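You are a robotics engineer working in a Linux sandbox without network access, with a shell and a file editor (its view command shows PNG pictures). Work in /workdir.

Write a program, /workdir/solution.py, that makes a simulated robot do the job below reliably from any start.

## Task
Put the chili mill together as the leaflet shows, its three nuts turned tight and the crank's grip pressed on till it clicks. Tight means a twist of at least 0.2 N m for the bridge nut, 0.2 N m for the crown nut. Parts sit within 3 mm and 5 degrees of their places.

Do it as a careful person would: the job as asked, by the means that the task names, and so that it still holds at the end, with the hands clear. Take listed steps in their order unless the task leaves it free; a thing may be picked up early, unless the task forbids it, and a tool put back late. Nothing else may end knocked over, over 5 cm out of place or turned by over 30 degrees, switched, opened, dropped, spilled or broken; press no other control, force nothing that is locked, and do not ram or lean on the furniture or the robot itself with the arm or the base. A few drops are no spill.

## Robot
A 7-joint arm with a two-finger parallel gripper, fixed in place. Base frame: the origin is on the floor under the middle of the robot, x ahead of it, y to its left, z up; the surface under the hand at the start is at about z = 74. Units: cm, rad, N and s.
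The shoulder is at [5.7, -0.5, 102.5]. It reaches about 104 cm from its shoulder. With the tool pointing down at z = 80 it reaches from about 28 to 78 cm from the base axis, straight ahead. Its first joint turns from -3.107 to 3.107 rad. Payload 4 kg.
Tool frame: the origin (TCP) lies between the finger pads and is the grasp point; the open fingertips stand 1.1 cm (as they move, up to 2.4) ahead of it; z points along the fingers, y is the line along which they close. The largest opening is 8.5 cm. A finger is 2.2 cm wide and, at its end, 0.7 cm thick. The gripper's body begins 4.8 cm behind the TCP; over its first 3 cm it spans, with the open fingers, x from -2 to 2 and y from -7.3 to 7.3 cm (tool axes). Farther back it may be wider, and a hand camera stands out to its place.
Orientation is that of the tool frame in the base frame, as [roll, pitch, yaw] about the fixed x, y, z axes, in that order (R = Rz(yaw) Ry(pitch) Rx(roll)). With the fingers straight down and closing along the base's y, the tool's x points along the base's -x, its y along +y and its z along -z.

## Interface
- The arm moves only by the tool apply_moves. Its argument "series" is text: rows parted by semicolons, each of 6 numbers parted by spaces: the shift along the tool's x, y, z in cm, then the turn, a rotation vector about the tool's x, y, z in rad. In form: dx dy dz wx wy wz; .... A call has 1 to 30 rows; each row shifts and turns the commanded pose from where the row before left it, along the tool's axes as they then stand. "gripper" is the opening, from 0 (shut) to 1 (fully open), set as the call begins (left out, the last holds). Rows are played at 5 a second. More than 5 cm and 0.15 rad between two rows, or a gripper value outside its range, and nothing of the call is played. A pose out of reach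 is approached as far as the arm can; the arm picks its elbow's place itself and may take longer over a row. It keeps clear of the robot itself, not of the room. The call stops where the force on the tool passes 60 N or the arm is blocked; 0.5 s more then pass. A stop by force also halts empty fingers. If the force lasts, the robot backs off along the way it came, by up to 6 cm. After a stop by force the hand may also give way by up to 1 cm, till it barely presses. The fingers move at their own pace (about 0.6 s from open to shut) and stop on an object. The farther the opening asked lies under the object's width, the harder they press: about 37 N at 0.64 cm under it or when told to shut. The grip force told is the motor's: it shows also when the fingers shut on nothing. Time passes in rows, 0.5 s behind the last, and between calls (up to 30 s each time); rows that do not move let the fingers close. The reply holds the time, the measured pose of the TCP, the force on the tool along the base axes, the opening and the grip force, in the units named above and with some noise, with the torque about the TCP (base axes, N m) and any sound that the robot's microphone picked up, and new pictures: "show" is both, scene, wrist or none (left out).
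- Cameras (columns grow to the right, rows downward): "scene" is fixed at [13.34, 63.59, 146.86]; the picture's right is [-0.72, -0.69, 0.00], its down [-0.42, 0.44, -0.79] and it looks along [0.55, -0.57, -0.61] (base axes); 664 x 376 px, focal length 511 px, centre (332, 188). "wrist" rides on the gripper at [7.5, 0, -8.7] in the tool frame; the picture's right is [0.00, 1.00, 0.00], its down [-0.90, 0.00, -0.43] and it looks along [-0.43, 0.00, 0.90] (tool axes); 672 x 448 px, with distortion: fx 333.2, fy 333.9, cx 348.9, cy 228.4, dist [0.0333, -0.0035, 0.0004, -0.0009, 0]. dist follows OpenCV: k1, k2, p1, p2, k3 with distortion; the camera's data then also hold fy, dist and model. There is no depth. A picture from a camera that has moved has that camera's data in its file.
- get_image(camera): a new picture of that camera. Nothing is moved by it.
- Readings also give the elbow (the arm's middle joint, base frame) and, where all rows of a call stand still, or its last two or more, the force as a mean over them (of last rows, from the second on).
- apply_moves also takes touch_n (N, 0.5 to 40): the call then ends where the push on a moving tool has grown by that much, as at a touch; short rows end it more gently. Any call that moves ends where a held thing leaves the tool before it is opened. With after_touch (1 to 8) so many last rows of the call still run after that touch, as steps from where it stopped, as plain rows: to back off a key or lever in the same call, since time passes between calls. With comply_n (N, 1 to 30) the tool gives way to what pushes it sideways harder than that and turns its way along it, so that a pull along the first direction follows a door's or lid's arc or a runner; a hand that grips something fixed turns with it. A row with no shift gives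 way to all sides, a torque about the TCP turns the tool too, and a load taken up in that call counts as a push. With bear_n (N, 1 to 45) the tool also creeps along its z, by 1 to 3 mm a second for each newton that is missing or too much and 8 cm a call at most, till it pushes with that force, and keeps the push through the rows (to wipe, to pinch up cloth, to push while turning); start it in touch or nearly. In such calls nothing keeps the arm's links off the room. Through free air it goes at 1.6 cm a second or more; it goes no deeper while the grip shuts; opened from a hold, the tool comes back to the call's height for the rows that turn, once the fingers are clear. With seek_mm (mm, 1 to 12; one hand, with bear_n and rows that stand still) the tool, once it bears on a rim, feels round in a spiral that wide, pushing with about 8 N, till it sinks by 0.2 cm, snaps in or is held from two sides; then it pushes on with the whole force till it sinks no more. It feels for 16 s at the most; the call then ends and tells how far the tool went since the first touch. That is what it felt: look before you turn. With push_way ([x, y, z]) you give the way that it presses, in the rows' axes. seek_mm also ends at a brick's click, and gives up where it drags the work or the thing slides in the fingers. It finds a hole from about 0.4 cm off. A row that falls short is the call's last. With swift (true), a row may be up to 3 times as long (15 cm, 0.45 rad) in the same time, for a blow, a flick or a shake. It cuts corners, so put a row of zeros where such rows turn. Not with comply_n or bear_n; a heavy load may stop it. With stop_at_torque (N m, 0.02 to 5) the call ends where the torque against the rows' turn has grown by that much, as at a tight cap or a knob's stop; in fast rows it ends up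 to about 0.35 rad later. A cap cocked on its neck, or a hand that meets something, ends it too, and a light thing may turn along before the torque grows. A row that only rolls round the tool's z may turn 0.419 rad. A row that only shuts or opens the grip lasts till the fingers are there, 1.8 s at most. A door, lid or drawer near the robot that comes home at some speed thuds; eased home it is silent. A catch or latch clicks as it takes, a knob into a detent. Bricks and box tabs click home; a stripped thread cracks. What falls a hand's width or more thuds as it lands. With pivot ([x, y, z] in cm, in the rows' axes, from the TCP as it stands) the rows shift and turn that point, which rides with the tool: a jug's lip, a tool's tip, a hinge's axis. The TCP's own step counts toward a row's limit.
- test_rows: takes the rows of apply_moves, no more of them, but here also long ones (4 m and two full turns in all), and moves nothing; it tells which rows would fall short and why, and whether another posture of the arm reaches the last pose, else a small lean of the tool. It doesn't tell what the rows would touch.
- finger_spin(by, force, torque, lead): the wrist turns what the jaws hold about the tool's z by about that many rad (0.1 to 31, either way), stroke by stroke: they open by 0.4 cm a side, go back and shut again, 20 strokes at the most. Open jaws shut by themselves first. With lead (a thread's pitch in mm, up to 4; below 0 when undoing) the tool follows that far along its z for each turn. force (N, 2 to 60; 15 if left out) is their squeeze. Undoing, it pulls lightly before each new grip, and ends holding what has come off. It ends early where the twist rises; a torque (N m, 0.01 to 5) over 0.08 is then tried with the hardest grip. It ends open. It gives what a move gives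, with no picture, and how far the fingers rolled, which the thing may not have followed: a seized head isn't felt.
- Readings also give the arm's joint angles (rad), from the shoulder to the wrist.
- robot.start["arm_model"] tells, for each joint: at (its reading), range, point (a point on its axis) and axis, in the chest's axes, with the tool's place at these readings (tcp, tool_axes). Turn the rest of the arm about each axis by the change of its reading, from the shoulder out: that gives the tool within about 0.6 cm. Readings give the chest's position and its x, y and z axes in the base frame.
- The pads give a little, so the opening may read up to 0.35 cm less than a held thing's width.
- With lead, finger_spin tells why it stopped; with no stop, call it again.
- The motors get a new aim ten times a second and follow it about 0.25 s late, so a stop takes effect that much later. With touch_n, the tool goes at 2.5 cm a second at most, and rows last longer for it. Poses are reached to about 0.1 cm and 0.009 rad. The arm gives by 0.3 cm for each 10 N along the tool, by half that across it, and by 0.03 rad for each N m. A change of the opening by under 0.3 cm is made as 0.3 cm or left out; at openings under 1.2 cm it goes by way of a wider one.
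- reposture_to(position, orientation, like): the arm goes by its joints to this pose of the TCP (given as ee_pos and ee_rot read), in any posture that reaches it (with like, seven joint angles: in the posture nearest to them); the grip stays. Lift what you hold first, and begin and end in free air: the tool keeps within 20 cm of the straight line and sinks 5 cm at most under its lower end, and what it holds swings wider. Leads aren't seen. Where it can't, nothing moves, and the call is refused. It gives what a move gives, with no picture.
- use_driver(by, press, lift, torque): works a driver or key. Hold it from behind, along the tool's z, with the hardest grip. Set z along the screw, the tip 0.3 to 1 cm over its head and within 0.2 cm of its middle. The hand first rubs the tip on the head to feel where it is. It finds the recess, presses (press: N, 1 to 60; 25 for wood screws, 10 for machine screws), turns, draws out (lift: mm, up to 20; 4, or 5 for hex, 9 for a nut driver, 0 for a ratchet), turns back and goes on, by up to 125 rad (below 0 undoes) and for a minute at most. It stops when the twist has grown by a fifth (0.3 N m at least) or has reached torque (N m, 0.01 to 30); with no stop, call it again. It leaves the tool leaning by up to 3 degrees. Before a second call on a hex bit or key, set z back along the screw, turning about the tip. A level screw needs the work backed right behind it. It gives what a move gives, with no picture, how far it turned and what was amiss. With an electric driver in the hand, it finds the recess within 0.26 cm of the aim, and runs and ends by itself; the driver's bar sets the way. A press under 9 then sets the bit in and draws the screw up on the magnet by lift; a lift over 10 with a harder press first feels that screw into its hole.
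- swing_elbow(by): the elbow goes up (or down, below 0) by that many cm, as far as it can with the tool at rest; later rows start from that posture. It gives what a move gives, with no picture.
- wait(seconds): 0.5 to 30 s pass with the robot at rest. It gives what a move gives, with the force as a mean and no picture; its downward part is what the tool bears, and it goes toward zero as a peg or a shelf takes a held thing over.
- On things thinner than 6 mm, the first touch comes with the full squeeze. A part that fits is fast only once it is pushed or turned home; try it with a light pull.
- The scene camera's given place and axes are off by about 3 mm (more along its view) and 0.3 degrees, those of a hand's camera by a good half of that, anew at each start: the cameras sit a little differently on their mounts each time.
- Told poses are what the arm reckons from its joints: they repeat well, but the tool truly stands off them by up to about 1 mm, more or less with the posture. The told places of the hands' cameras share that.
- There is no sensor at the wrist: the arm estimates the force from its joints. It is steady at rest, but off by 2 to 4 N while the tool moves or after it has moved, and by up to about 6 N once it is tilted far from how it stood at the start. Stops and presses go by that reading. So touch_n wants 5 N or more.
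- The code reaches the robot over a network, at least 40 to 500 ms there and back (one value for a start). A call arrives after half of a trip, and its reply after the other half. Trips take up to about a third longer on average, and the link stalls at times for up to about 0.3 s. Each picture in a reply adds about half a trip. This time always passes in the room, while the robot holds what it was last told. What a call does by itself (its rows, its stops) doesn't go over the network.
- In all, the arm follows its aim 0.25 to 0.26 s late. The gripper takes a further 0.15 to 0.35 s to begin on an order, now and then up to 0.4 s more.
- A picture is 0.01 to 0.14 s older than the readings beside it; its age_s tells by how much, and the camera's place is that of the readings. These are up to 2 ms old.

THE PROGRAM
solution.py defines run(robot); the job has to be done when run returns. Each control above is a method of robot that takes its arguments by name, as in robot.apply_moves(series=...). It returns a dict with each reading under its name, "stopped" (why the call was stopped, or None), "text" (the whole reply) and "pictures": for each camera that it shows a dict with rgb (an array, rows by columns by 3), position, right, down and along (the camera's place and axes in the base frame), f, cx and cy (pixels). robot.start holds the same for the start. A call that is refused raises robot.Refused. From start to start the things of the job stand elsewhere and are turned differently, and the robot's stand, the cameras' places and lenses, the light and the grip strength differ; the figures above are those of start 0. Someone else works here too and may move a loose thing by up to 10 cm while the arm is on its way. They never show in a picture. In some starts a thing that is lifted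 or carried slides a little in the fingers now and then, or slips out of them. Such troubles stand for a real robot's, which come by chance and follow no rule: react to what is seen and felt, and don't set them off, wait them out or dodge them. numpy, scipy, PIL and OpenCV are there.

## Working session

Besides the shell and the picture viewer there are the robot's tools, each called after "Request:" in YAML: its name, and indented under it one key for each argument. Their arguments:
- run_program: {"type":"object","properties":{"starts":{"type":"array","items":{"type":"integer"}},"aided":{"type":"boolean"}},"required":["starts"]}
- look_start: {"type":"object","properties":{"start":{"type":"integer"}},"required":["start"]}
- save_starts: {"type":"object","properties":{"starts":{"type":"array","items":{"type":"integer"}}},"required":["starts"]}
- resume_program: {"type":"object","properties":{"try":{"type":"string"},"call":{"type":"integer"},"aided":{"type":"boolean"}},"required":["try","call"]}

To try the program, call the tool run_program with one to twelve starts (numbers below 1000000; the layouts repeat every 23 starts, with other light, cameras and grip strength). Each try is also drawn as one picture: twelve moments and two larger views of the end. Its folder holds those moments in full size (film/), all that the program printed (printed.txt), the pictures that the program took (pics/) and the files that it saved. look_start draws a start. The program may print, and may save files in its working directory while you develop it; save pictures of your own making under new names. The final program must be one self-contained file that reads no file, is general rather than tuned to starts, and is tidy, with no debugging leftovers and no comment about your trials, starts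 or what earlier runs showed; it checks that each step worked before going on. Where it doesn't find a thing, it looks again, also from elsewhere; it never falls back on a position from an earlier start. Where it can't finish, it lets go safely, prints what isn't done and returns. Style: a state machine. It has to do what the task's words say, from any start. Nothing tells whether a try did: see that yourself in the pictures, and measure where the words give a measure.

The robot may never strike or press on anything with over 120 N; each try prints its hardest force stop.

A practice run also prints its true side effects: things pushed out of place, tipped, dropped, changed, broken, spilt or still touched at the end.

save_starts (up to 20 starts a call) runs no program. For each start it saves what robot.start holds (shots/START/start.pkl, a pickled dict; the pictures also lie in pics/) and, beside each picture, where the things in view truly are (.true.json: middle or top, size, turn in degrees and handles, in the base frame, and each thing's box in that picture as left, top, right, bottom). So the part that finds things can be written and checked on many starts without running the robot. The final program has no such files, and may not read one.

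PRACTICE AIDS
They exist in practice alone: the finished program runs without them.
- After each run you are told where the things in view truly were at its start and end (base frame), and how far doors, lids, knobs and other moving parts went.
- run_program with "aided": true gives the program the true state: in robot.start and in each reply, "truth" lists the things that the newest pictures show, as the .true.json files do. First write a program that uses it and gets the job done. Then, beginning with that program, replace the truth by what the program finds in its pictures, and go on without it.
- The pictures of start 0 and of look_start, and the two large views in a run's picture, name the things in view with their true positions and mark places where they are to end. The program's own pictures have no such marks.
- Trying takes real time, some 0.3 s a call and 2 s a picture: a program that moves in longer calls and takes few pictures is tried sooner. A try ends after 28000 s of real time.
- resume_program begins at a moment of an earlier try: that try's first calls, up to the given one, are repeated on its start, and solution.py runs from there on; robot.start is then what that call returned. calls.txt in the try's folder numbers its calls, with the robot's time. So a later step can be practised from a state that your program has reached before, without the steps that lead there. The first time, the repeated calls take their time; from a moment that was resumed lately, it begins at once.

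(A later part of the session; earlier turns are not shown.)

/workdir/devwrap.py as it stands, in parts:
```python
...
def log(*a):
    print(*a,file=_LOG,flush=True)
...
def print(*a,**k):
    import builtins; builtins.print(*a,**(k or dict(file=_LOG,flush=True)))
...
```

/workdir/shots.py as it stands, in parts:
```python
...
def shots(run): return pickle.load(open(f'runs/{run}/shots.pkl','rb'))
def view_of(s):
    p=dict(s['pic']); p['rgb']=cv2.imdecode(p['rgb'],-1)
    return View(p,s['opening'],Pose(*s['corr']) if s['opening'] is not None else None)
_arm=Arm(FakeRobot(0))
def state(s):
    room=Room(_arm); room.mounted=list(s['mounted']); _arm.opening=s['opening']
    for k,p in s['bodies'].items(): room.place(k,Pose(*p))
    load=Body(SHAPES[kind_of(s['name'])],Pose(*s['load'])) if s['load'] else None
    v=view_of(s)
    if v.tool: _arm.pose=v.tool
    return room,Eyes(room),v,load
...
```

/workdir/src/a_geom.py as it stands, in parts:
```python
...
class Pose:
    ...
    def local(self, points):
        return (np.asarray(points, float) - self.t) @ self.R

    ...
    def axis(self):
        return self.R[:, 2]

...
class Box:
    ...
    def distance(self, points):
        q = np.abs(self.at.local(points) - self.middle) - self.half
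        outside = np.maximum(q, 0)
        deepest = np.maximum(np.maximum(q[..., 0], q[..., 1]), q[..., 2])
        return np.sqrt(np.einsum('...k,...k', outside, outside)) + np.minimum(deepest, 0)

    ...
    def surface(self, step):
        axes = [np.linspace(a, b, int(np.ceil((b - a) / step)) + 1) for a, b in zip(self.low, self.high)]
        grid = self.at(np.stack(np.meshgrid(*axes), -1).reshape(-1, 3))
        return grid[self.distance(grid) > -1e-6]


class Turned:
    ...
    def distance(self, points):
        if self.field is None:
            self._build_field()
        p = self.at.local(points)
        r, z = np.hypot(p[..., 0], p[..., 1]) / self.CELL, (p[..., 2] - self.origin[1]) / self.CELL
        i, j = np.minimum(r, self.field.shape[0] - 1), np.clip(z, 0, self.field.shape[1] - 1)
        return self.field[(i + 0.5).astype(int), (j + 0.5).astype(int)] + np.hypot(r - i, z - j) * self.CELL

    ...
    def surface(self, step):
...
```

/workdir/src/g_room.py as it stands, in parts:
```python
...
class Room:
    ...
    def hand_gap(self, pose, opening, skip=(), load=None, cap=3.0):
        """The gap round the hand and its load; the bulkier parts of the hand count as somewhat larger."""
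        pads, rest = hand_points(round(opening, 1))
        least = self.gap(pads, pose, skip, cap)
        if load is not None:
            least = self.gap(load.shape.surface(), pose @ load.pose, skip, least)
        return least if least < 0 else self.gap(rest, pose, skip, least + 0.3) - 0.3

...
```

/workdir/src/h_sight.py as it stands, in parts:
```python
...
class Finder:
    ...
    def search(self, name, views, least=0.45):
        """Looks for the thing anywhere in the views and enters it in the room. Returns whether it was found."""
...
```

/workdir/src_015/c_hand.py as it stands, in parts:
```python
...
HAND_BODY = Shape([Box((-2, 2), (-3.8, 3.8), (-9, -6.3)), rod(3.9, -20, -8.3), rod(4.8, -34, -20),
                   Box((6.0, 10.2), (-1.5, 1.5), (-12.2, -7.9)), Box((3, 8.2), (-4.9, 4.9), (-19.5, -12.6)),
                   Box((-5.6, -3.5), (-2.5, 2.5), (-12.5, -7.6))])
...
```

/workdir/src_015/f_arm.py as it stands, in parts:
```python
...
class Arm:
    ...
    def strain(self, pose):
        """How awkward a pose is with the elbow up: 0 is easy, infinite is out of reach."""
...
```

Request:
run_program:
  starts: [100,101,102,103,104,105,106,107,108,109,110,111]
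  aided: true

```text
start 100: the program ran to its end; ended at 822 s after 370 calls; force stops 0; side effects: none; picture: runs/017_start100/film.png
truly, at the start (base frame, cm): mill case middle [39.8, -55.1, 84.3], turned -135.0 degrees; spice till middle [41.3, -26.1, 76.5], turned 16.0 degrees; cone burr middle [55.9, -33.5, 76.8], turned -31.0 degrees; ring burr middle [50.1, -47.5, 76.2], turned 138.0 degrees; spacer sleeve middle [26.6, -37.6, 75.7], turned -40.0 degrees; mill hopper middle [63.8, -37.8, 78.1], turned 37.0 degrees; mill bridge middle [32.1, -76.4, 76.6], turned -135.0 degrees; thrust washer middle [16.9, -68.9, 76.2], turned -135.0 degrees; setting collar middle [3.4, -69.7, 74.5], turned -113.0 degrees; mill crank middle [23.0, -68.1, 76.6], turned 48.0 degrees; bridge nut middle [28.5, -43.6, 75.9], turned 129.0 degrees; bridge nut middle [19.9, -47.9, 75.3], turned -135.0 degrees; crown nut middle [10.0, -75.2, 75.1], turned -111.0 degrees; crank grip middle [14.4, -57.0, 76.6], turned -39.0 degrees; mill board middle [38.5, -53.7, 75.2], turned -135.0 degrees
truly, at the end (base frame, cm): mill case middle [39.8, -55.1, 84.3], turned -135.0 degrees; spice till middle [40.1, -18.5, 75.5], turned 49.0 degrees; cone burr middle [50.0, -27.1, 76.4], turned -48.0 degrees; ring burr middle [30.8, -31.0, 76.5], turned -67.0 degrees; spacer sleeve middle [44.2, -39.2, 76.0], turned 69.0 degrees; mill hopper middle [58.1, -41.7, 79.1], turned 17.0 degrees; mill bridge middle [21.7, -35.3, 74.4], turned -10.0 degrees; thrust washer middle [16.9, -68.9, 76.2], turned -135.0 degrees; setting collar middle [3.4, -69.7, 74.5], turned -113.0 degrees; mill crank middle [7.7, -54.9, 75.9], turned -54.0 degrees; bridge nut middle [22.8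, -51.1, 75.9], turned 121.0 degrees; bridge nut middle [19.9, -47.9, 75.3], turned -135.0 degrees; crown nut middle [9.9, -75.9, 75.1], turned -105.0 degrees; crank grip middle [18.0, -58.9, 77.2], turned 28.0 degrees; mill board middle [38.5, -53.8, 75.2], turned -135.0 degrees

start 101: the program ran to its end; ended at 778 s after 380 calls; force stops 1, the hardest at 68 N; side effects: none; picture: runs/017_start101/film.png
truly, at the start (base frame, cm): mill case middle [62.2, -0.8, 84.3], turned -90.0 degrees; spice till middle [51.6, 29.6, 76.7], turned 156.0 degrees; cone burr middle [60.8, 10.9, 76.8], turned -126.0 degrees; ring burr middle [72.7, 12.8, 76.2], turned 8.0 degrees; spacer sleeve middle [43.2, 6.3, 75.7], turned 119.0 degrees; mill hopper middle [66.5, 27.4, 78.1], turned 71.0 degrees; mill bridge middle [71.7, -21.3, 76.6], turned -90.0 degrees; thrust washer middle [55.7, -26.8, 76.2], turned -90.0 degrees; setting collar middle [54.9, -33.3, 74.5], turned -104.0 degrees; mill crank middle [63.1, -24.6, 76.8], turned -159.0 degrees; bridge nut middle [47.2, 12.0, 75.9], turned 108.0 degrees; bridge nut middle [47.8, -5.7, 75.9], turned 71.0 degrees; crown nut middle [41.1, -5.2, 75.1], turned -121.0 degrees; crank grip middle [43.4, -35.0, 75.4], turned 50.0 degrees
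truly, at the end (base frame, cm): mill case middle [62.2, -0.8, 84.3], turned -90.0 degrees; spice till middle [55.5, -15.9, 76.7], turned 46.0 degrees; cone burr middle [47.2, 26.2, 76.4], turned 13.0 degrees; ring burr middle [72.7, 12.8, 76.2], turned 8.0 degrees; spacer sleeve middle [60.2, 15.6, 76.0], turned -156.0 degrees; mill hopper middle [36.5, -4.5, 76.9], turned 79.0 degrees; mill bridge middle [35.6, 13.7, 74.4], turned -45.0 degrees; thrust washer middle [55.7, -26.8, 76.2], turned -90.0 degrees; setting collar middle [54.9, -33.3, 74.5], turned -104.0 degrees; mill crank middle [52.0, 13.0, 76.6], turned -21.0 degrees; bridge nut middle [67.3, 23.8, 76.5], turned -157.0 degrees; bridge nut middle [40.9, -21.3, 75.3], turned -20.0 degrees; crown nut middle [56.2, 24.0, 76.5], turned -158.0 degrees; crank grip middle [47.3, -28.0, 77.2], turned -113.0 degrees; mill board middle [60.2, -0.8, 75.2], turned -90.0 degrees

start 102: the program ran to its end; ended at 417 s after 231 calls; force stops 0; side effects: none; picture: runs/017_start102/film.png
truly, at the start (base frame, cm): mill case middle [62.2, -25.8, 84.3], turned -90.0 degrees; spice till middle [45.4, -18.5, 76.7], turned -90.0 degrees; cone burr middle [61.9, -8.3, 76.8], turned -136.0 degrees; ring burr middle [69.7, -4.7, 76.2], turned 174.0 degrees; spacer sleeve middle [41.3, -4.1, 74.8], turned 93.0 degrees; mill hopper middle [60.8, 6.2, 77.6], turned -17.0 degrees; mill bridge middle [71.7, -46.3, 76.6], turned -90.0 degrees; thrust washer middle [55.7, -51.8, 76.2], turned -90.0 degrees; setting collar middle [44.8, -37.9, 75.7], turned 135.0 degrees; mill crank middle [62.8, -47.0, 77.0], turned -62.0 degrees; bridge nut middle [52.2, -43.9, 75.9], turned 121.0 degrees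; bridge nut middle [47.2, -27.1, 75.9], turned 36.0 degrees; crown nut middle [42.0, -50.1, 75.1], turned -27.0 degrees; crank grip middle [46.2, -45.1, 76.6], turned 25.0 degrees
truly, at the end (base frame, cm): mill case middle [62.2, -25.8, 84.3], turned -90.0 degrees; spice till middle [31.3, -16.9, 75.5], turned 172.0 degrees; cone burr middle [61.8, -8.4, 76.8], turned -135.0 degrees; ring burr middle [69.7, -4.7, 76.2], turned 174.0 degrees; spacer sleeve middle [55.6, -2.7, 76.0], turned 90.0 degrees; mill hopper middle [60.8, 6.2, 77.6], turned -17.0 degrees; mill bridge middle [71.7, -46.3, 76.6], turned -90.0 degrees; thrust washer middle [55.7, -51.8, 76.2], turned -90.0 degrees; setting collar middle [49.8, 0.6, 77.1], turned -157.0 degrees; mill crank middle [62.8, -47.0, 77.0], turned -62.0 degrees; bridge nut middle [52.2, -43.9, 75.9], turned 121.0 degrees; bridge nut middle [47.2, -27.1, 75.9], turned 36.0 degrees; crown nut middle [52.2, -9.9, 76.5], turned 132.0 degrees; crank grip middle [46.2, -44.8, 76.6], turned 98.0 degrees; mill board middle [60.2, -25.8, 75.2], turned -90.0 degrees

start 103: the program ran to its end; ended at 489 s after 257 calls; force stops 0; side effects: none; picture: runs/017_start103/film.png
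truly, at the start (base frame, cm): mill case middle [66.8, -9.4, 84.3], turned -89.0 degrees; spice till middle [48.9, -21.7, 76.7], turned -89.0 degrees; cone burr middle [65.4, 7.2, 76.8], turned -177.0 degrees; ring burr middle [73.8, 4.0, 76.2], turned 53.0 degrees; spacer sleeve middle [49.0, 18.0, 76.9], turned -37.0 degrees; mill hopper middle [69.5, 20.5, 78.1], turned 62.0 degrees; mill bridge middle [76.6, -29.8, 76.6], turned -89.0 degrees; thrust washer middle [60.6, -35.5, 76.2], turned -89.0 degrees; setting collar middle [51.1, -6.9, 75.7], turned 94.0 degrees; mill crank middle [83.2, -15.4, 76.2], turned -12.0 degrees; bridge nut middle [55.7, -36.6, 75.9], turned 64.0 degrees; bridge nut middle [54.8, -31.0, 75.9], turned 174.0 degrees; crown nut middle [46.0, -43.2, 75.1], turned 110.0 degrees; crank grip middle [44.8, -37.1, 75.4], turned 87.0 degrees
truly, at the end (base frame, cm): mill case middle [66.8, -9.4, 84.3], turned -89.0 degrees; spice till middle [35.9, -21.1, 75.5], turned -162.0 degrees; cone burr middle [52.1, 6.4, 76.4], turned -30.0 degrees; ring burr middle [59.0, -25.6, 76.2], turned -79.0 degrees; spacer sleeve middle [62.4, 9.2, 76.0], turned -179.0 degrees; mill hopper middle [69.5, 20.5, 78.1], turned 62.0 degrees; mill bridge middle [76.6, -29.8, 76.6], turned -89.0 degrees; thrust washer middle [60.6, -35.5, 76.2], turned -89.0 degrees; setting collar middle [51.1, -6.9, 75.7], turned 94.0 degrees; mill crank middle [83.2, -15.4, 76.2], turned -12.0 degrees; bridge nut middle [51.8, 17.1, 76.5], turned 173.0 degrees; bridge nut middle [54.8, -31.0, 75.9], turned 174.0 degrees; crown nut middle [51.9, -20.7, 76.5], turned -22.0 degrees; crank grip middle [44.8, -37.1, 75.4], turned 87.0 degrees; mill board middle [64.8,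 -9.4, 75.2], turned -89.0 degrees

start 104: the program ran to its end; ended at 682 s after 354 calls; force stops 0; side effects: none; picture: runs/017_start104/film.png
truly, at the start (base frame, cm): mill case middle [62.2, -15.8, 84.3], turned -90.0 degrees; spice till middle [42.3, 8.7, 76.3], turned -174.0 degrees; cone burr middle [75.4, -11.1, 76.8], turned -6.0 degrees; ring burr middle [71.2, -1.3, 76.2], turned -90.0 degrees; spacer sleeve middle [48.9, -15.1, 76.9], turned 117.0 degrees; mill hopper middle [61.8, 13.5, 78.1], turned -159.0 degrees; mill bridge middle [71.7, -36.3, 76.6], turned -90.0 degrees; thrust washer middle [55.7, -41.8, 76.2], turned -90.0 degrees; setting collar middle [48.0, -33.6, 75.7], turned -124.0 degrees; mill crank middle [62.4, -46.3, 76.2], turned -136.0 degrees; bridge nut middle [52.0, -47.7, 74.7], turned -137.0 degrees; bridge nut middle [49.2, -25.1, 75.9], turned -122.0 degrees; crown nut middle [40.5, -16.7, 75.1], turned -5.0 degrees; crank grip middle [40.1, -33.6, 75.4], turned 2.0 degrees; mill board middle [60.2, -15.8, 75.2], turned -90.0 degrees
truly, at the end (base frame, cm): mill case middle [62.2, -15.8, 84.3], turned -90.0 degrees; spice till middle [59.9, -1.1, 76.7], turned -9.0 degrees; cone burr middle [47.3, 0.2, 76.4], turned 157.0 degrees; ring burr middle [53.9, 8.2, 77.8], turned 0.0 degrees; spacer sleeve middle [49.4, -40.4, 76.0], turned -43.0 degrees; mill hopper middle [36.0, -17.8, 77.9], turned 69.0 degrees; mill bridge middle [37.0, 9.2, 74.4], turned 30.0 degrees; thrust washer middle [55.7, -41.8, 76.2], turned -90.0 degrees; setting collar middle [48.0, -33.6, 75.7], turned -124.0 degrees; mill crank middle [62.4, -46.3, 76.2], turned -136.0 degrees; bridge nut middle [46.8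, -24.5, 76.5], turned 159.0 degrees; bridge nut middle [68.2, 12.7, 75.9], turned 121.0 degrees; crown nut middle [47.4, 10.1, 76.3], turned -49.0 degrees; crank grip middle [40.1, -33.6, 75.4], turned 2.0 degrees; mill board middle [60.2, -15.8, 75.2], turned -90.0 degrees

start 105: the program ran to its end; ended at 805 s after 373 calls; force stops 0; side effects: none; picture: runs/017_start105/film.png
truly, at the start (base frame, cm): mill case middle [62.2, -5.8, 84.3], turned -90.0 degrees; spice till middle [45.4, 8.9, 76.7], turned -88.0 degrees; cone burr middle [63.6, 6.2, 76.8], turned -115.0 degrees; ring burr middle [70.0, 18.6, 76.2], turned 15.0 degrees; spacer sleeve middle [46.8, 1.5, 76.9], turned -33.0 degrees; mill hopper middle [56.3, 23.2, 78.1], turned 176.0 degrees; mill bridge middle [71.7, -26.3, 76.6], turned -90.0 degrees; thrust washer middle [55.7, -31.8, 76.2], turned -90.0 degrees; setting collar middle [55.0, -43.6, 74.5], turned -107.0 degrees; mill crank middle [63.3, -28.8, 77.0], turned -47.0 degrees; bridge nut middle [40.7, 1.4, 74.7], turned -74.0 degrees; bridge nut middle [41.1, -31.6, 74.7], turned -128.0 degrees; crown nut middle [49.0, -9.1, 76.3], turned -80.0 degrees; crank grip middle [42.5, -25.4, 75.9], turned 146.0 degrees; mill board middle [60.2, -5.8, 75.2], turned -90.0 degrees
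truly, at the end (base frame, cm): mill case middle [62.2, -5.8, 84.3], turned -90.0 degrees; spice till middle [32.4, 13.0, 75.5], turned -122.0 degrees; cone burr middle [51.6, -21.8, 76.4], turned 124.0 degrees; ring burr middle [66.3, 16.1, 76.2], turned 144.0 degrees; spacer sleeve middle [51.4, 10.3, 76.0], turned -90.0 degrees; mill hopper middle [39.4, -4.3, 76.9], turned 158.0 degrees; mill bridge middle [71.7, -26.3, 76.6], turned -90.0 degrees; thrust washer middle [55.3, 22.4, 75.4], turned 89.0 degrees; setting collar middle [55.0, -43.6, 74.5], turned -107.0 degrees; mill crank middle [33.6, -14.3, 75.4], turned -46.0 degrees; bridge nut middle [40.7, 1.4, 74.7], turned -74.0 degrees; bridge nut middle [49.6, -32.9, 76.5], turned 156.0 degrees; crown nut middle [49.1, -9.4, 76.3], turned -89.0 degrees; crank grip middle [60.3, 10.0, 77.2], turned 92.0 degrees; mill board middle [60.2, -5.8, 75.2], turned -90.0 degrees

start 106: the program ran to its end; ended at 762 s after 379 calls; force stops 0; side effects: none; picture: runs/017_start106/film.png
truly, at the start (base frame, cm): mill case middle [68.3, 9.3, 84.3], turned -173.0 degrees; spice till middle [48.2, 15.1, 76.5], turned -179.0 degrees; cone burr middle [80.8, 13.1, 76.8], turned -140.0 degrees; ring burr middle [66.2, 25.6, 76.2], turned 76.0 degrees; spacer sleeve middle [59.9, 32.6, 76.9], turned 56.0 degrees; mill hopper middle [72.3, 36.2, 78.1], turned 99.0 degrees; mill bridge middle [76.7, -11.3, 76.6], turned -90.0 degrees; thrust washer middle [60.7, -16.8, 76.2], turned -90.0 degrees; setting collar middle [49.5, -18.8, 75.7], turned 15.0 degrees; mill crank middle [68.8, -13.2, 77.0], turned 10.0 degrees; bridge nut middle [49.6, -9.8, 75.9], turned 14.0 degrees; bridge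 nut middle [54.5, -12.7, 75.9], turned -83.0 degrees; crown nut middle [53.2, -0.4, 76.3], turned -136.0 degrees; crank grip middle [47.0, 4.3, 75.4], turned 5.0 degrees; mill board middle [65.2, 9.2, 75.2], turned -90.0 degrees
truly, at the end (base frame, cm): mill case middle [68.3, 9.3, 84.3], turned -173.0 degrees; spice till middle [43.1, 34.0, 75.5], turned 69.0 degrees; cone burr middle [80.8, 13.1, 76.8], turned -140.0 degrees; ring burr middle [66.2, 25.6, 76.2], turned 76.0 degrees; spacer sleeve middle [56.6, 36.1, 76.0], turned -136.0 degrees; mill hopper middle [42.4, 15.1, 77.8], turned -163.0 degrees; mill bridge middle [37.3, -2.8, 74.4], turned 91.0 degrees; thrust washer middle [54.2, 5.7, 75.4], turned 86.0 degrees; setting collar middle [52.7, 22.5, 77.1], turned -179.0 degrees; mill crank middle [74.8, 38.8, 76.0], turned -90.0 degrees; bridge nut middle [49.6, -9.8, 75.9], turned 14.0 degrees; bridge nut middle [59.2, -8.5, 76.5], turned 6.0 degrees; crown nut middle [54.4, -2.6, 76.5], turned -135.0 degrees; crank grip middle [54.5, -17.9, 77.2], turned -90.0 degrees; mill board middle [65.2, 9.2, 75.2], turned -90.0 degrees

start 107: the program ran to its end; ended at 869 s after 416 calls; force stops 1, the hardest at 67 N; side effects: none; picture: runs/017_start107/film.png
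truly, at the start (base frame, cm): mill case middle [67.8, -11.1, 84.3], turned 103.0 degrees; spice till middle [51.9, -5.2, 76.7], turned -16.0 degrees; cone burr middle [61.4, 15.9, 76.8], turned 141.0 degrees; ring burr middle [76.2, 3.7, 76.2], turned -90.0 degrees; spacer sleeve middle [47.4, 13.8, 74.8], turned 88.0 degrees; mill hopper middle [73.9, 16.1, 78.1], turned -147.0 degrees; mill bridge middle [76.7, -31.3, 76.6], turned -90.0 degrees; thrust washer middle [60.7, -36.8, 76.2], turned -90.0 degrees; setting collar middle [51.1, -23.8, 75.7], turned 168.0 degrees; mill crank middle [69.5, -33.7, 77.0], turned 115.0 degrees; bridge nut middle [52.0, -30.8, 75.9], turned -74.0 degrees; bridge nut middle [48.1, -40.9, 75.0], turned 72.0 degrees; crown nut middle [45.8, -21.0, 75.1], turned 179.0 degrees; crank grip middle [50.1, -46.0, 75.4], turned -80.0 degrees
truly, at the end (base frame, cm):

start 108: the program ran to its end; ended at 700 s after 312 calls; force stops 0; side effects: none; picture: runs/017_start108/film.png
truly, at the start (base frame, cm): mill case middle [67.2, -10.8, 84.3], turned -90.0 degrees; spice till middle [55.0, 4.9, 76.7], turned 86.0 degrees; cone burr middle [76.7, 16.8, 76.8], turned 180.0 degrees; ring burr middle [72.2, 7.8, 76.2], turned 52.0 degrees; spacer sleeve middle [50.3, 12.5, 76.9], turned -25.0 degrees; mill hopper middle [64.0, 21.0, 77.7], turned -142.0 degrees; mill bridge middle [76.7, -31.3, 76.6], turned -90.0 degrees; thrust washer middle [60.7, -36.8, 76.2], turned -90.0 degrees; setting collar middle [55.8, -45.1, 74.5], turned -98.0 degrees; mill crank middle [61.8, -27.8, 76.6], turned -150.0 degrees; bridge nut middle [50.7, -7.6, 75.9], turned -111.0 degrees; bridge nut middle [52.7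, -23.2, 75.9], turned 49.0 degrees; crown nut middle [43.7, -32.6, 75.1], turned 107.0 degrees; crank grip middle [43.8, -24.3, 75.4], turned -26.0 degrees
truly, at the end (base frame, cm): mill case middle [67.2, -10.8, 84.3], turned -90.0 degrees; spice till middle [43.1, 4.8, 75.5], turned 69.0 degrees; cone burr middle [52.4, -35.8, 76.4], turned 143.0 degrees; ring burr middle [70.8, 8.6, 76.2], turned -46.0 degrees; spacer sleeve middle [53.5, 8.2, 76.0], turned 180.0 degrees; mill hopper middle [32.4, -7.6, 77.9], turned 132.0 degrees; mill bridge middle [76.7, -31.3, 76.6], turned -90.0 degrees; thrust washer middle [59.7, 5.7, 75.4], turned -15.0 degrees; setting collar middle [55.8, -45.1, 74.5], turned -98.0 degrees; mill crank middle [61.8, -27.8, 76.6], turned -150.0 degrees; bridge nut middle [63.9, 1.8, 75.9], turned 19.0 degrees; bridge nut middle [52.7, -23.2, 75.9], turned 49.0 degrees; crown nut middle [56.7, 14.2, 76.5], turned -180.0 degrees; crank grip middle [47.2, -14.0, 75.4], turned 160.0 degrees; mill board middle [65.2, -10.8, 75.2], turned -90.0 degrees

start 109: the program ran to its end; ended at 731 s after 365 calls; force stops 0; side effects: none; picture: runs/017_start109/film.png
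truly, at the start (base frame, cm): mill case middle [62.2, -5.8, 84.3], turned -90.0 degrees; spice till middle [48.7, 18.6, 76.7], turned -25.0 degrees; cone burr middle [58.8, 5.4, 76.8], turned 74.0 degrees; ring burr middle [71.2, 8.7, 76.2], turned -90.0 degrees; spacer sleeve middle [43.3, 5.8, 75.7], turned 75.0 degrees; mill hopper middle [68.5, 20.3, 78.1], turned -36.0 degrees; mill bridge middle [71.7, -26.3, 76.6], turned -90.0 degrees; thrust washer middle [55.7, -31.8, 76.2], turned -90.0 degrees; setting collar middle [54.0, -38.3, 74.5], turned -102.0 degrees; mill crank middle [74.8, -5.3, 76.6], turned 101.0 degrees; bridge nut middle [39.7, -28.0, 74.7], turned 82.0 degrees; bridge nut middle [49.1, -23.6, 75.9], turned 46.0 degrees; crown nut middle [45.2, -37.5, 75.1], turned 136.0 degrees; crank grip middle [42.8, -16.6, 75.9], turned -179.0 degrees; mill board middle [60.2, -5.8, 75.2], turned -90.0 degrees
truly, at the end (base frame, cm): mill case middle [62.2, -5.8, 84.3], turned -90.0 degrees; spice till middle [32.3, 15.1, 75.5], turned -134.0 degrees; cone burr middle [47.1, 21.5, 76.4], turned 144.0 degrees; ring burr middle [48.3, 9.2, 77.8], turned -157.0 degrees; spacer sleeve middle [46.7, -32.8, 76.0], turned 137.0 degrees; mill hopper middle [59.0, -20.4, 79.1], turned 131.0 degrees; mill bridge middle [37.4, -25.2, 75.0], turned 8.0 degrees; thrust washer middle [55.7, -31.8, 76.2], turned -90.0 degrees; setting collar middle [54.0, -38.3, 74.5], turned -102.0 degrees; mill crank middle [74.8, -5.3, 76.6], turned 101.0 degrees; bridge nut middle [58.4, 20.9, 76.5], turned 29.0 degrees; bridge nut middle [69.5, 12.2, 76.5], turned 15.0 degrees; crown nut middle [58.4, 12.2, 76.5], turned -158.0 degrees; crank grip middle [42.8, -16.7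, 75.9], turned -173.0 degrees; mill board middle [60.2, -5.8, 75.2], turned -90.0 degrees

start 110: the program ran to its end; ended at 757 s after 393 calls; force stops 0; side effects: none; picture: runs/017_start110/film.png
truly, at the start (base frame, cm): mill case middle [62.2, 4.2, 84.3], turned -90.0 degrees; spice till middle [43.8, 14.0, 76.7], turned 47.0 degrees; cone burr middle [63.3, 15.9, 76.8], turned -70.0 degrees; ring burr middle [71.2, 18.7, 76.2], turned -90.0 degrees; spacer sleeve middle [51.6, 22.8, 76.9], turned -22.0 degrees; mill hopper middle [65.8, 32.3, 78.1], turned 39.0 degrees; mill bridge middle [71.7, -16.3, 76.6], turned -90.0 degrees; thrust washer middle [55.7, -21.8, 76.2], turned -90.0 degrees; setting collar middle [46.9, -11.5, 75.7], turned 134.0 degrees; mill crank middle [64.2, -29.2, 75.4], turned -162.0 degrees; bridge nut middle [39.5, -16.1, 74.7], turned -124.0 degrees; bridge nut middle [42.4, -1.6, 74.7], turned 127.0 degrees; crown nut middle [49.2, -5.5, 76.3], turned -11.0 degrees; crank grip middle [47.8, -34.3, 75.4], turned 62.0 degrees; mill board middle [60.2, 4.2, 75.2], turned -90.0 degrees
truly, at the end (base frame, cm): mill case middle [62.2, 4.2, 84.3], turned -90.0 degrees; spice till middle [36.6, 29.8, 75.5], turned 92.0 degrees; cone burr middle [59.9, 20.0, 76.4], turned 10.0 degrees; ring burr middle [46.4, -23.3, 76.2], turned -129.0 degrees; spacer sleeve middle [46.7, 20.7, 76.0], turned 135.0 degrees; mill hopper middle [75.7, 12.8, 78.1], turned -138.0 degrees; mill bridge middle [33.0, 3.1, 75.1], turned -107.0 degrees; thrust washer middle [60.1, -20.7, 76.2], turned -24.0 degrees; setting collar middle [46.9, -11.5, 75.7], turned 134.0 degrees; mill crank middle [64.7, -30.1,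 75.4], turned -148.0 degrees; bridge nut middle [53.3, 17.7, 76.5], turned 161.0 degrees; bridge nut middle [64.8, 28.9, 76.5], turned -157.0 degrees; crown nut middle [54.0, 31.3, 76.5], turned 23.0 degrees; crank grip middle [51.5, -18.5, 77.2], turned 45.0 degrees; mill board middle [60.2, 4.2, 75.2], turned -90.0 degrees

start 111: the program ran to its end; ended at 753 s after 408 calls; force stops 0; side effects: none; picture: runs/017_start111/film.png
truly, at the start (base frame, cm): mill case middle [62.2, -0.8, 84.3], turned -90.0 degrees; spice till middle [55.1, 15.2, 76.7], turned -62.0 degrees; cone burr middle [58.3, 26.8, 76.8], turned -177.0 degrees; ring burr middle [71.2, 13.7, 76.2], turned -90.0 degrees; spacer sleeve middle [45.5, 25.1, 76.9], turned 44.0 degrees; mill hopper middle [70.2, 26.3, 78.1], turned 178.0 degrees; mill bridge middle [71.7, -21.3, 76.6], turned -90.0 degrees; thrust washer middle [55.7, -26.8, 76.2], turned -90.0 degrees; setting collar middle [37.2, -12.6, 74.5], turned 161.0 degrees; mill crank middle [65.5, -36.0, 75.4], turned -64.0 degrees; bridge nut middle [46.4, 6.1, 75.9], turned 76.0 degrees; bridge nut middle [49.1, 0.3, 75.9], turned -14.0 degrees; crown nut middle [44.7, -19.2, 76.3], turned -119.0 degrees; crank grip middle [47.5, -33.0, 75.8], turned -39.0 degrees
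truly, at the end (base frame, cm): mill case middle [62.2, -0.8, 84.3], turned -90.0 degrees; spice till middle [55.7, 12.8, 76.7], turned -113.0 degrees; cone burr middle [58.0, -16.7, 76.4], turned -178.0 degrees; ring burr middle [39.2, 24.9, 76.6], turned 23.0 degrees; spacer sleeve middle [60.5, 19.2, 76.0], turned -159.0 degrees; mill hopper middle [66.2, 12.0, 79.0], turned 85.0 degrees; mill bridge middle [31.2, 8.7, 74.4], turned 107.0 degrees; thrust washer middle [55.7, -26.8, 76.2], turned -90.0 degrees; setting collar middle [37.2, -12.6, 74.5], turned 161.0 degrees; mill crank middle [65.5, -36.0, 75.4], turned -64.0 degrees; bridge nut middle [47.4, -11.7, 76.5], turned -177.0 degrees; crown nut middle [46.9, -20.6, 76.5], turned 159.0 degrees; crank grip middle [47.2, 15.1, 77.2], turned 88.0 degrees; mill board middle [60.2, -0.8, 75.2], turned -90.0 degrees
```

```bash
cd /workdir; for r in 101 107; do grep -n -B5 -A1 -i "force on the tool pass\|blocked\|60 N\|stopped.*force" runs/017_start$r/log.txt | grep -v "picture\|TOUCH" | sed 's/  */ /g' | cut -c1-220 | tail -8; echo; done; grep -h '!!' runs/017_*/log.txt | sed 's/row [0-9]*//' | cut -c1-90 | sort | uniq -c | sort -rn | head -30
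```

```text
243:!! T the arm did not get there: stopped in row 2: the force on the tool passed its limit at 68 N (the readings are from after the stop); the commanded pose is now the measured one
--
273- #160 t328 11 rows gripper=0.85 -> [70.17 14.48 80.59] F[ 0. -1.4 0.2] w7.24 stops so far: 1, the hardest at 68 N
275- estimate: hopper 1 views merit 0.65 at [67.92 22.81 78.65] axis [ 0.08 -0.1 -0.99] err [ 3.72 -1.69 0.55] tilt 173/0 (0.1s)
276- confirm: [ 0.27 -0.13 0. ] err [ 0.29 -0.21 -0. ] tilt 0/0 (0.2s)
278:!! TROUBLE the arm did not get there: stopped in row 5: the force on the tool changed by as much as was asked; the commanded pose now lies on the row's line, as far along as the tool got
279:!! T the arm did not get there: stopped in row 5: the force on the tool changed by as much as was asked; the commanded pose now lies on the row's line, as far along as the tool got
280- #163 t332 3 rows gripper=0.99 -> [70.8 14.03 80.03] F[-0.2 -2.9 2.6] w8.43 stops so far: 1, the hardest at 68 N

389-== align washer left 2.61
391- in_hand: moved [-0. 0. -0.01] turned -0.0 share 0.64 err [ 0.11 0.05 -0.09] tilt 123/122 (0.0s)
392-== insert washer left 2.67
393- #240 t508 4 rows -> [50.03 -6.98 77.8 ] F[ 7.9 4. 24.4] w2.09 
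394: #241 t509 2 rows -> [50. -6.66 77.85] F[-1.3 0.6 4.2] w2.09 stops so far: 1, the hardest at 67 N | stopped in row 2: the force on the tool passed its limit at 67 N (the readings are from after the stop)
395:!! TROUBLE the arm did not get there: stopped in row 2: the force on the tool passed its limit at 67 N (the readings are from after the stop); the commanded pose is now the measured one
396:!! T the arm did not get there: stopped in row 2: the force on the tool passed its limit at 67 N (the readings are from after the stop); the commanded pose is now the measured one

     24 !! the arm did not get there: out of reach
     21 !! T the arm did not get there: out of reach
      4 !! TROUBLE the arm did not get there: stopped in : the held thing left the tool; the comma
      4 !! TROUBLE the arm did not get there: out of reach
      4 !! T the arm did not get there: stopped in : the held thing left the tool; the commanded p
      2 !! TROUBLE the arm did not get there: stopped in : the force on the tool passed its limit 
      2 !! TROUBLE the arm did not get there: stopped in : the force on the tool changed by as muc
      2 !! T the arm did not get there: stopped in : the force on the tool changed by as much as w
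      1 !! TROUBLE the crank cannot be put down as it is held
      1 !! T the second nut is not where it was
      1 !! T the second nut could not be made out
      1 !! T the crank cannot be put down as it is held
      1 !! T the arm did not get there: stopped in : the force on the tool passed its limit at 68 
      1 !! T the arm did not get there: stopped in : the force on the tool passed its limit at 67 
```

```bash
cd /workdir; sed -n 228,242p runs/017_start101/log.txt | sed 's/  */ /g' | cut -c1-200;  grep -c "out of reach" runs/017_*/log.txt | tr '\n' ' ' | sed 's/runs.017_start//g; s/.log.txt//g'; echo; grep -h -m3 -B3 "out of reach" runs/017_start102/log.txt | sed 's/  */ /g' | cut -c1-330 | head -14; grep -h "#.*out of reach" runs/017_start10[38]/log.txt | sed 's/  */ /g' | cut -c1-300 | head -8
```

```text
 #135 t272 4 rows -> [43.36 4.91 81.06] F[ 0. -2.4 -1.1] w1.60 
== carry sleeve left 0.39
 #136 t276 20 rows -> [60.91 16.56 82.3 ] F[-14.2 -10.8 27.1] w1.60 
== align sleeve left 4.17
 #137 picture 52 wrist
 in_hand: moved [0.1 0. 0.06] turned 3.0 share 0.57 err [ 0.12 -0.08 0.03] tilt 74/77 (0.4s)
== carry sleeve left 3.97
 #138 t281 15 rows -> [59.67 16.92 80.64] F[ -9.3 -11.4 24.4] w1.60 
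== align sleeve left 2.39
 #139 picture 53 wrist
 in_hand: moved [-0.08 -0. 0.09] turned 0.1 share 0.76 err [ 0.12 -0.15 -0.02] tilt 75/78 (0.0s)
== insert sleeve left 2.36
 #140 t282 3 rows -> [59.72 16.85 80.6 ] F[-14.1 -16.2 54. ] w1.60 
 #141 t283 2 rows -> [59.67 17.15 80.57] F[-1.4 0.2 -0.3] w1.60 stops so far: 1, the hardest at 68 N | stopped in row 2: the force on the tool passed its limit at 68 N (the readings are from after the
!! TROUBLE the arm did not get there: stopped in row 2: the force on the tool passed its limit at 68 N (the readings are from after the stop); the commanded pose is now the measured one
100:0 101:0 102:36 103:33 104:10 105:0 106:0 107:0 108:27 109:0 110:0 111:0 
 #126 t246 19 rows gripper=1.0 -> [51.56 3.61 86.23] F[2.4 1. 0.4] w8.51 
 #127 picture 47 wrist
 truth {'name': 'setting collar', 'centre': [49.8, 0.6, 77.1], 'size': [3.8, 3.8, 1.0], 'yaw': -157.0, 'tilt': 90, 'foot_top_z': [74.4, 79.8]}
 #128 t248 13 rows gripper=1.0 -> [51.36 3.51 86.23] F[2.3 1. 0.2] w8.51 out of reach, approached as far as the arm can: row 1 (row 1: joint 6, 7 at its end (1 is at the shoulder); short by 0.3 cm and 0.07 rad)
!! the arm did not get there: out of reach
--
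 #151 t286 18 rows gripper=1.0 -> [56.68 -8.92 88.08] F[ 0.2 -1.4 -0.6] w8.51 
 #152 picture 55 wrist
 truth {'name': 'spacer sleeve', 'centre': [55.6, -2.7, 76.0], 'size': [1.6, 1.5, 3.5], 'yaw': 90.0, 'tilt': 90, 'foot_top_z': [74.9, 77.0]}
 #153 t292 30 rows gripper=1.0 -> [55.29 -1.15 86.14] F[1.5 0.3 1. ] w8.51 out of reach, approached as far as the arm can: row 25 (row 25: joint 6, 7 at its end (1 is at the shoulder); short by 0.3 cm and 0.105 rad)
 #175 t353 17 rows gripper=1.0 -> [ 60.49 -24.64 84.95] F[ 0.8 0.9 -0.5] w8.51 out of reach, approached as far as the arm can: row 10 (row 10: joint 7 at its end (1 is at the shoulder); short by 0.4 cm and 0.105 rad)
 #176 t357 17 rows gripper=1.0 -> [62.18 12.26 87.98] F[-0.4 0.8 -1.3] w8.51 out of reach, approached as far as the arm can: row 12 (row 12: joint 7 at its end (1 is at the shoulder); short by 2.2 cm and 0.017 rad)
 #178 t360 6 rows -> [62.13 12.11 91.18] F[-1.3 -1. -1.4] w8.51 out of reach, approached as far as the arm can: row 5 (row 5: joint 6, 7 at its end (1 is at the shoulder); short by 0.9 cm and 0.0 rad)
 #184 t373 30 rows gripper=1.0 -> [68.88 18.02 92.06] F[-2.3 -0.8 -0.8] w8.51 out of reach, approached as far as the arm can: row 23 (row 23: joint 7 at its end (1 is at the shoulder); short by 0.6 cm and 0.105 rad)
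 #189 t388 30 rows gripper=0.49 -> [ 59.7 -36.77 81.19] F[-2. 0.6 -1.1] w4.22 out of reach, approached as far as the arm can: row 20 (row 20: joint 7 at its end (1 is at the shoulder); short by 0.2 cm and 0.087 rad)
 #191 t390 5 rows -> [ 59.58 -36.81 82.21] F[ 0.1 0.4 -1.1] w5.48 out of reach, approached as far as the arm can: row 2 (row 2: joint 7 at its end (1 is at the shoulder); short by 1.0 cm and 0.0 rad)
 #197 t403 30 rows gripper=1.0 -> [ 60.96 -34.75 84. ] F[-1.3 -0.6 -1.4] w8.47 out of reach, approached as far as the arm can: row 22 (row 22: joint 7 at its end (1 is at the shoulder); short by 0.3 cm and 0.105 rad)
 #220 t444 25 rows gripper=1.0 -> [51.74 16.28 84.54] F[-1.6 0.1 -1.3] w8.51 out of reach, approached as far as the arm can: row 19 (row 19: joint 6, 7 at its end (1 is at the shoulder); short by 0.1 cm and 0.105 rad)
```

```bash
cd /workdir; export OPENBLAS_NUM_THREADS=1; cat > t5.py <<'E'
from shots import *
for run,a,b in (('017_start102',40,50),('017_start103',0,0),('017_start108',0,0),('017_start104',0,0)):
    S=shots(run); first=next((k for k,s in enumerate(S) if abs(s['q'][4])>1.9 or s['q'][5]<0 or abs(s['q'][2])>1.5),None); print(run,first)
    for s in S[first-3:first+3] if first else []:
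        v=view_of(s)
        if v.tool: print('  ',s['n'],s['tag'],np.round(s['q'],2),v.tool.t.round(0),v.tool.axis.round(2),round(_arm.strain(v.tool),1) if 0 else '')
print([ (a,r) for a,r in zip(AM['at'],AM['range'])])
for run,n in (('017_start101',137),('017_start107',239)):
    s=[x for x in shots(run) if x['n']==n][0]; room,eyes,v,load=state(s); pts,tcp=fk(s['q'])
    print(run,v.tool.t,v.tool.axis,v.tool.R[:,0],np.round(s['q'],2),[(k,round(g,2)) for k in room.bodies if (g:=room.hand_gap(v.tool,s['opening'],[o for o in room.bodies if o!=k],load))<2],'elbow',pts[3],'wrist',pts[5],'case',room.bodies['case'].pose.t)
E
python3 t5.py | sed 's/np.float64//g'
```

```text
017_start102 13
   20 locate_case [-0.7   0.87  0.2   0.76 -0.54  1.65 -1.27] [ 58. -34. 100.] [ 0.2   0.34 -0.92] 
   22 plan_mounting [-0.22  0.52  0.32  1.82 -0.22  0.84 -1.44] [ 45. -18.  87.] [ 0.  0. -1.] 
   24 plan_mounting [-0.47  0.87 -0.11  1.21  0.09  1.48  0.  ] [ 49. -20.  86.] [-0.37  0.14 -0.92] 
   26 take [-1.21  0.63 -0.61  2.42  0.14 -0.24  0.63] [ 42. -19.  82.] [ 0.53 -0.   -0.85] 
   31 take [-1.1   0.73 -0.52  2.4   0.12 -0.34  0.65] [ 44. -18.  79.] [ 0.53 -0.   -0.85] 
   34 align [ 0.14  1.24  0.26  1.36  0.44  1.7  -0.87] [ 37. -17.  82.] [-0.81 -0.54 -0.25] 
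017_start103 13
   20 locate_case [-0.45  0.91  0.12  0.67 -0.48  1.7  -1.24] [ 65. -18.  99.] [ 0.07  0.39 -0.92] 
   22 plan_mounting [-0.29  0.6   0.28  1.66 -0.2   0.92 -1.1 ] [ 49. -21.  87.] [ 0.    0.01 -1.  ] 
   24 plan_mounting [-0.39  0.95 -0.09  1.04  0.2   1.54  0.28] [ 53. -22.  86.] [-0.39 -0.   -0.92] 
   26 take [-1.23  0.68 -0.63  2.26  0.12 -0.1   0.68] [ 45. -22.  82.] [ 0.53  0.01 -0.85] 
   30 take [-1.12  0.76 -0.54  2.24  0.11 -0.19  0.69] [ 47. -22.  78.] [ 0.53  0.   -0.85] 
   33 align [ 0.36  1.22  0.4   1.55  0.58  1.39 -0.78] [ 41. -19.  82.] [-0.52 -0.81 -0.26] 
017_start108 60
   148 scatter [-0.09  0.65 -0.4   1.64  0.3   0.92  0.28] [53.  8. 86.] [-0.  0. -1.] 
   150 plan_mounting [-0.02  1.05 -0.37  0.87  0.34  1.27  0.43] [71.  7. 83.] [-0. -0. -1.] 
   152 plan_mounting [ 0.01  1.08 -0.04  0.76 -0.17  1.33 -1.39] [72.  8. 83.] [-0.04  0.19 -0.98] 
   155 take [ 0.72  1.03  0.92  2.06  0.67 -0.82  2.04] [68.  7. 80.] [ 0.74  0.09 -0.67] 
   160 take [ 0.68  1.1   0.88  1.96  0.65 -0.78  2.  ] [71.  8. 78.] [ 0.74  0.09 -0.67] 
   164 align [ 0.16  1.08 -0.1   2.08 -0.24 -1.26  0.09] [71.  9. 81.] [ 0.94  0.   -0.33] 
017_start104 15
   24 plan_mounting [ 0.19  0.74  0.05  1.5  -0.1   1.31 -0.1 ] [46.  9. 86.] [-0.4   0.   -0.92] 
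   26 take [0.89 0.8  0.02 1.94 0.79 0.99 0.07] [41. 13. 80.] [ 0.25 -0.64 -0.72] 
   31 take [0.87 0.85 0.06 1.99 0.87 0.89 0.01] [42. 11. 78.] [ 0.27 -0.64 -0.72] 
   35 align [-0.27  1.13  0.5   2.15  1.27 -1.74 -1.42] [56. -1. 83.] [ 0.71  0.65 -0.28] 
   37 align [-0.26  1.09  0.47  2.33  1.12 -1.7  -1.42] [55. -1. 83.] [ 0.79  0.52 -0.32] 
[(-0.57317, [-3.05433, 3.05433]), (0.45082, [-2.19911, 2.19911]), (0.2789, [-3.05433, 3.05433]), (1.13918, [0.03491, 2.53073]), (-0.11921, [-3.05433, 3.05433]), (1.56626, [-2.04204, 2.04204]), (-2.31343, [-3.05433, 3.05433])]
017_start101 [60.926 16.558 82.297] [-0.225 -0.554 -0.802] [ 0.313  0.738 -0.598] [0.5  1.27 0.01 0.56 0.39 1.82 0.68] [] elbow [ 41.537  18.746 114.972] wrist [ 68.028  33.658 106.96 ] case [64.686 -0.979 75.195]
017_start107 [49.891 -6.957 79.176] [ 0.914  0.386 -0.123] [0.114 0.048 0.992] [-1.76  1.92 -0.94  2.29  0.87 -0.32  1.34] [('board', 0.26), ('leaflet', 0.26), ('case', 0.26), ('bridge', 0.26), ('first nut', 0.26), ('second nut', 0.26), ('collar', 0.26), ('crank', 0.26), ('grip', 0.26), ('till', 0.26), ('cone', 0.26), ('crown', 0.26), ('sleeve', 0.26), ('ring', 0.26), ('hopper', 0.26)] elbow [ -2.166 -38.817  88.366] wrist [ 21.519 -18.875  82.921] case [ 65.321 -11.645  75.193]
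```

```bash
cd /workdir; export OPENBLAS_NUM_THREADS=1; cat > t5.py <<'E'
from shots import *
S=shots('017_start101')
for s in S:
    if 130<s['n']<146:
        t=[t for t in s['truth'] if t['name']=='mill hopper']; print(s['n'],s['tag'],s['bodies'].get('hopper',[None])[0],t and (t[0]['centre'],t[0]['tilt']))
s=[x for x in S if x['n']==137][0]; room,eyes,v,load=state(s)
H=room.bodies['hopper']; pts=H.pose(H.shape.surface(0.4)); l=v.tool.local(pts); d=HAND_BODY.distance(l); print(d.min(),l[np.argsort(d)[:3]])
print(l[l[:,0]<14][np.argsort(l[l[:,0]<14][:,0])][::40][:12].round(1))
sc=[x for x in S if x['opening'] is None and x['n']>137][0]; cv2.imwrite('v/a.png',cv2.resize(view_of(sc).rgb[:,:,::-1],None,fx=1.6,fy=1.6))
E
python3 t5.py | sed 's/np.float64//g'; grep -n "t27[0-9]\|t28[0-9]" runs/017_start101/calls.txt | head; ls runs/017_start101/film | head -20
```

```text
134 take [66.51  27.236 75.198] ([61.3, 19.4, 78.1], 0)
137 align [66.51  27.236 75.198] ([62.8, 21.2, 78.1], 0)
139 align [66.51  27.236 75.198] ([62.8, 23.2, 78.1], 0)
145 scatter [66.51  27.236 75.198] ([63.1, 23.8, 78.1], 0)
2.338499778083447 [[11.489 -3.218 -6.976]
 [11.787 -3.08  -7.197]
 [11.183 -3.323 -6.749]]
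[[ 6.6  0.9 -3.3]
 [ 7.1  2.1 -3.3]
 [ 7.4 -1.  -3.1]
 [ 7.6  3.5 -3.7]
 [ 7.9 -0.3 -2.3]
 [ 8.1  1.7 -2. ]
 [ 8.4  4.1 -3.5]
 [ 8.6  4.4 -3.6]
 [ 8.8  3.  -2.1]
 [ 9.1  2.2 -2. ]
 [ 9.3 -3.4 -4.9]
 [ 9.5  5.3 -4.2]]
00_0s.png
01_33s.png
02_68s.png
03_124s.png
04_178s.png
05_244s.png
06_325s.png
07_426s.png
08_536s.png
09_624s.png
10_716s.png
11_778s.png
```

```bash
cd /workdir; export OPENBLAS_NUM_THREADS=1; cat > t5.py <<'E'
from shots import *
import re
for run in ('017_start102','017_start103','017_start108','017_start104'):
    n=int(re.search(r'#(\d+) t[^\n]*out of reach',open(f'runs/{run}/log.txt').read())[1]); S=[s for s in shots(run) if s['opening'] is not None]; print(run,n)
    k=max(i for i,s in enumerate(S) if s['n']<n)
    for s in S[k-4:k+3]:
        v=view_of(s); print('  ',s['n'],s['tag'],np.round(s['q'],1),v.tool.t.round(0),v.tool.axis.round(1))
Q=np.array([s['q'] for r in glob.glob('runs/016_*') for s in shots(r[5:])]); print(Q.min(0),Q.max(0)); print(np.percentile(Q,[1,99],axis=0))
E
python3 t5.py | sed 's/np.float64//g'
```

```text
017_start102 128
   108 take [-1.2  0.7 -0.1  1.9 -1.1  0.5 -1. ] [ 42. -38.  81.] [ 0.5  0.  -0.8]
   113 take [-1.1  0.8 -0.1  1.9 -1.2  0.4 -1. ] [ 44. -38.  78.] [ 0.5  0.  -0.8]
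   116 align [ 0.3  1.2 -0.6  1.9 -1.7 -1.7  0.1] [49.  3. 80.] [ 0.4 -0.8 -0.4]
   125 scatter [-0.7  1.1 -1.3  1.6 -2.3 -1.4  1.8] [51. -0. 86.] [-0.2  0.1 -1. ]
   127 scatter [-0.3  1.3 -1.6  1.4 -1.8 -2.   3.1] [52.  4. 86.] [-0.2 -0.3 -0.9]
   130 plan_mounting [-0.7  1.3 -1.4  1.7 -2.2 -1.7  2.3] [43. -4. 82.] [-0.4  0.  -0.9]
   132 plan_mounting [-1.2  1.1 -1.3  1.9 -2.3 -1.1  1.3] [42. -5. 81.] [-0.1  0.4 -0.9]
017_start103 175
   154 plan_mounting [-0.1  1.1 -0.1  0.7 -0.1  1.4 -1.4] [74.  4. 83.] [-0.   0.2 -1. ]
   157 take [ 0.2  0.9 -0.3  1.5  1.3  0.8  1.1] [71.  6. 80.] [ 0.5 -0.4 -0.8]
   162 take [ 0.2  1.  -0.2  1.4  1.3  0.8  1.1] [73.  4. 78.] [ 0.5 -0.4 -0.8]
   166 align [-1.4  1.4 -0.7  1.7  1.8 -0.7 -0.2] [ 60. -25.  81.] [ 0.9  0.4 -0.2]
   174 scatter [-0.2  1.1  0.7  0.7  2.7 -1.6 -2.5] [ 62. -26.  88.] [-0.2 -0.  -1. ]
   181 scatter [ 0.7  1.3  1.6  0.8  1.7 -1.8 -2.6] [69. 20. 87.] [ 0. -0. -1.]
   183 scatter [ 1.   1.3  1.8  0.8  2.  -1.7 -1.1] [65. 28. 93.] [ 0.2 -0.3 -0.9]
017_start108 232
   212 plan_mounting [-0.6  1.1  0.3  0.7 -0.4  1.4 -0.9] [ 61. -36.  82.] [ 0.   0.2 -1. ]
   214 take [ 0.5  1.3  1.1  1.7 -0.1  0.2 -1.3] [ 60. -32.  80.] [ 0.2 -0.8 -0.6]
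   219 take [ 0.4  1.3  1.   1.7 -0.1  0.2 -1.3] [ 60. -35.  78.] [ 0.2 -0.8 -0.6]
   223 align [ 1.4  1.8  1.5  2.3  0.8 -0.8  0.6] [59.  6. 80.] [ 0.8 -0.3 -0.5]
   231 scatter [ 0.7  1.2  1.4  1.5  2.  -1.4 -1. ] [60.  5. 83.] [-0. -0. -1.]
   239 plan_mounting [ 0.6  1.4  1.8  1.9  1.8 -1.7 -2.9] [50. -6. 82.] [ 0.  0. -1.]
   241 plan_mounting [ 0.6  1.3  1.6  1.4  2.  -1.8 -2.3] [55. -2. 82.] [-0.2 -0.  -1. ]
017_start104 330
   314 align [-1.4  1.5 -0.4  2.3 -0.9  0.9  2.9] [35.  5. 85.] [0.5 0.8 0.1]
   323 scatter [-1.8 -0.9 -1.4  2.  -0.9  1.4  2.1] [37. 12. 93.] [ 0. -0. -1.]
   325 scatter [-2.6 -1.  -1.7  1.6 -0.9  1.8  0.3] [45.  3. 90.] [-0.3  0.3 -0.9]
   327 scatter [-2.5 -1.1 -1.6  2.3 -1.3  1.6 -0.2] [36.  7. 83.] [ 0.1  0.4 -0.9]
   329 scatter [-1.9 -0.7 -1.7  2.1 -0.9  1.1  2.1] [37. 10. 87.] [ 0.  0. -1.]
   341 survey [-2.1 -1.  -1.1  1.8 -1.1  1.7  1.1] [ 48.   6. 101.] [ 0.3  0.  -1. ]
   343 survey [-2.7 -1.  -1.2  1.8 -1.1  1.6  1.1] [ 48. -16. 101.] [ 0.3 -0.1 -1. ]
[-1.991 -1.21  -1.578  0.187 -2.423 -0.23  -2.993] [2.923 1.499 2.382 2.407 1.566 1.955 2.658]
[[-1.236 -1.169 -1.02   0.301 -1.222  0.148 -2.271]
 [ 2.837  1.318  1.654  2.175  1.481  1.907  2.255]]
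```

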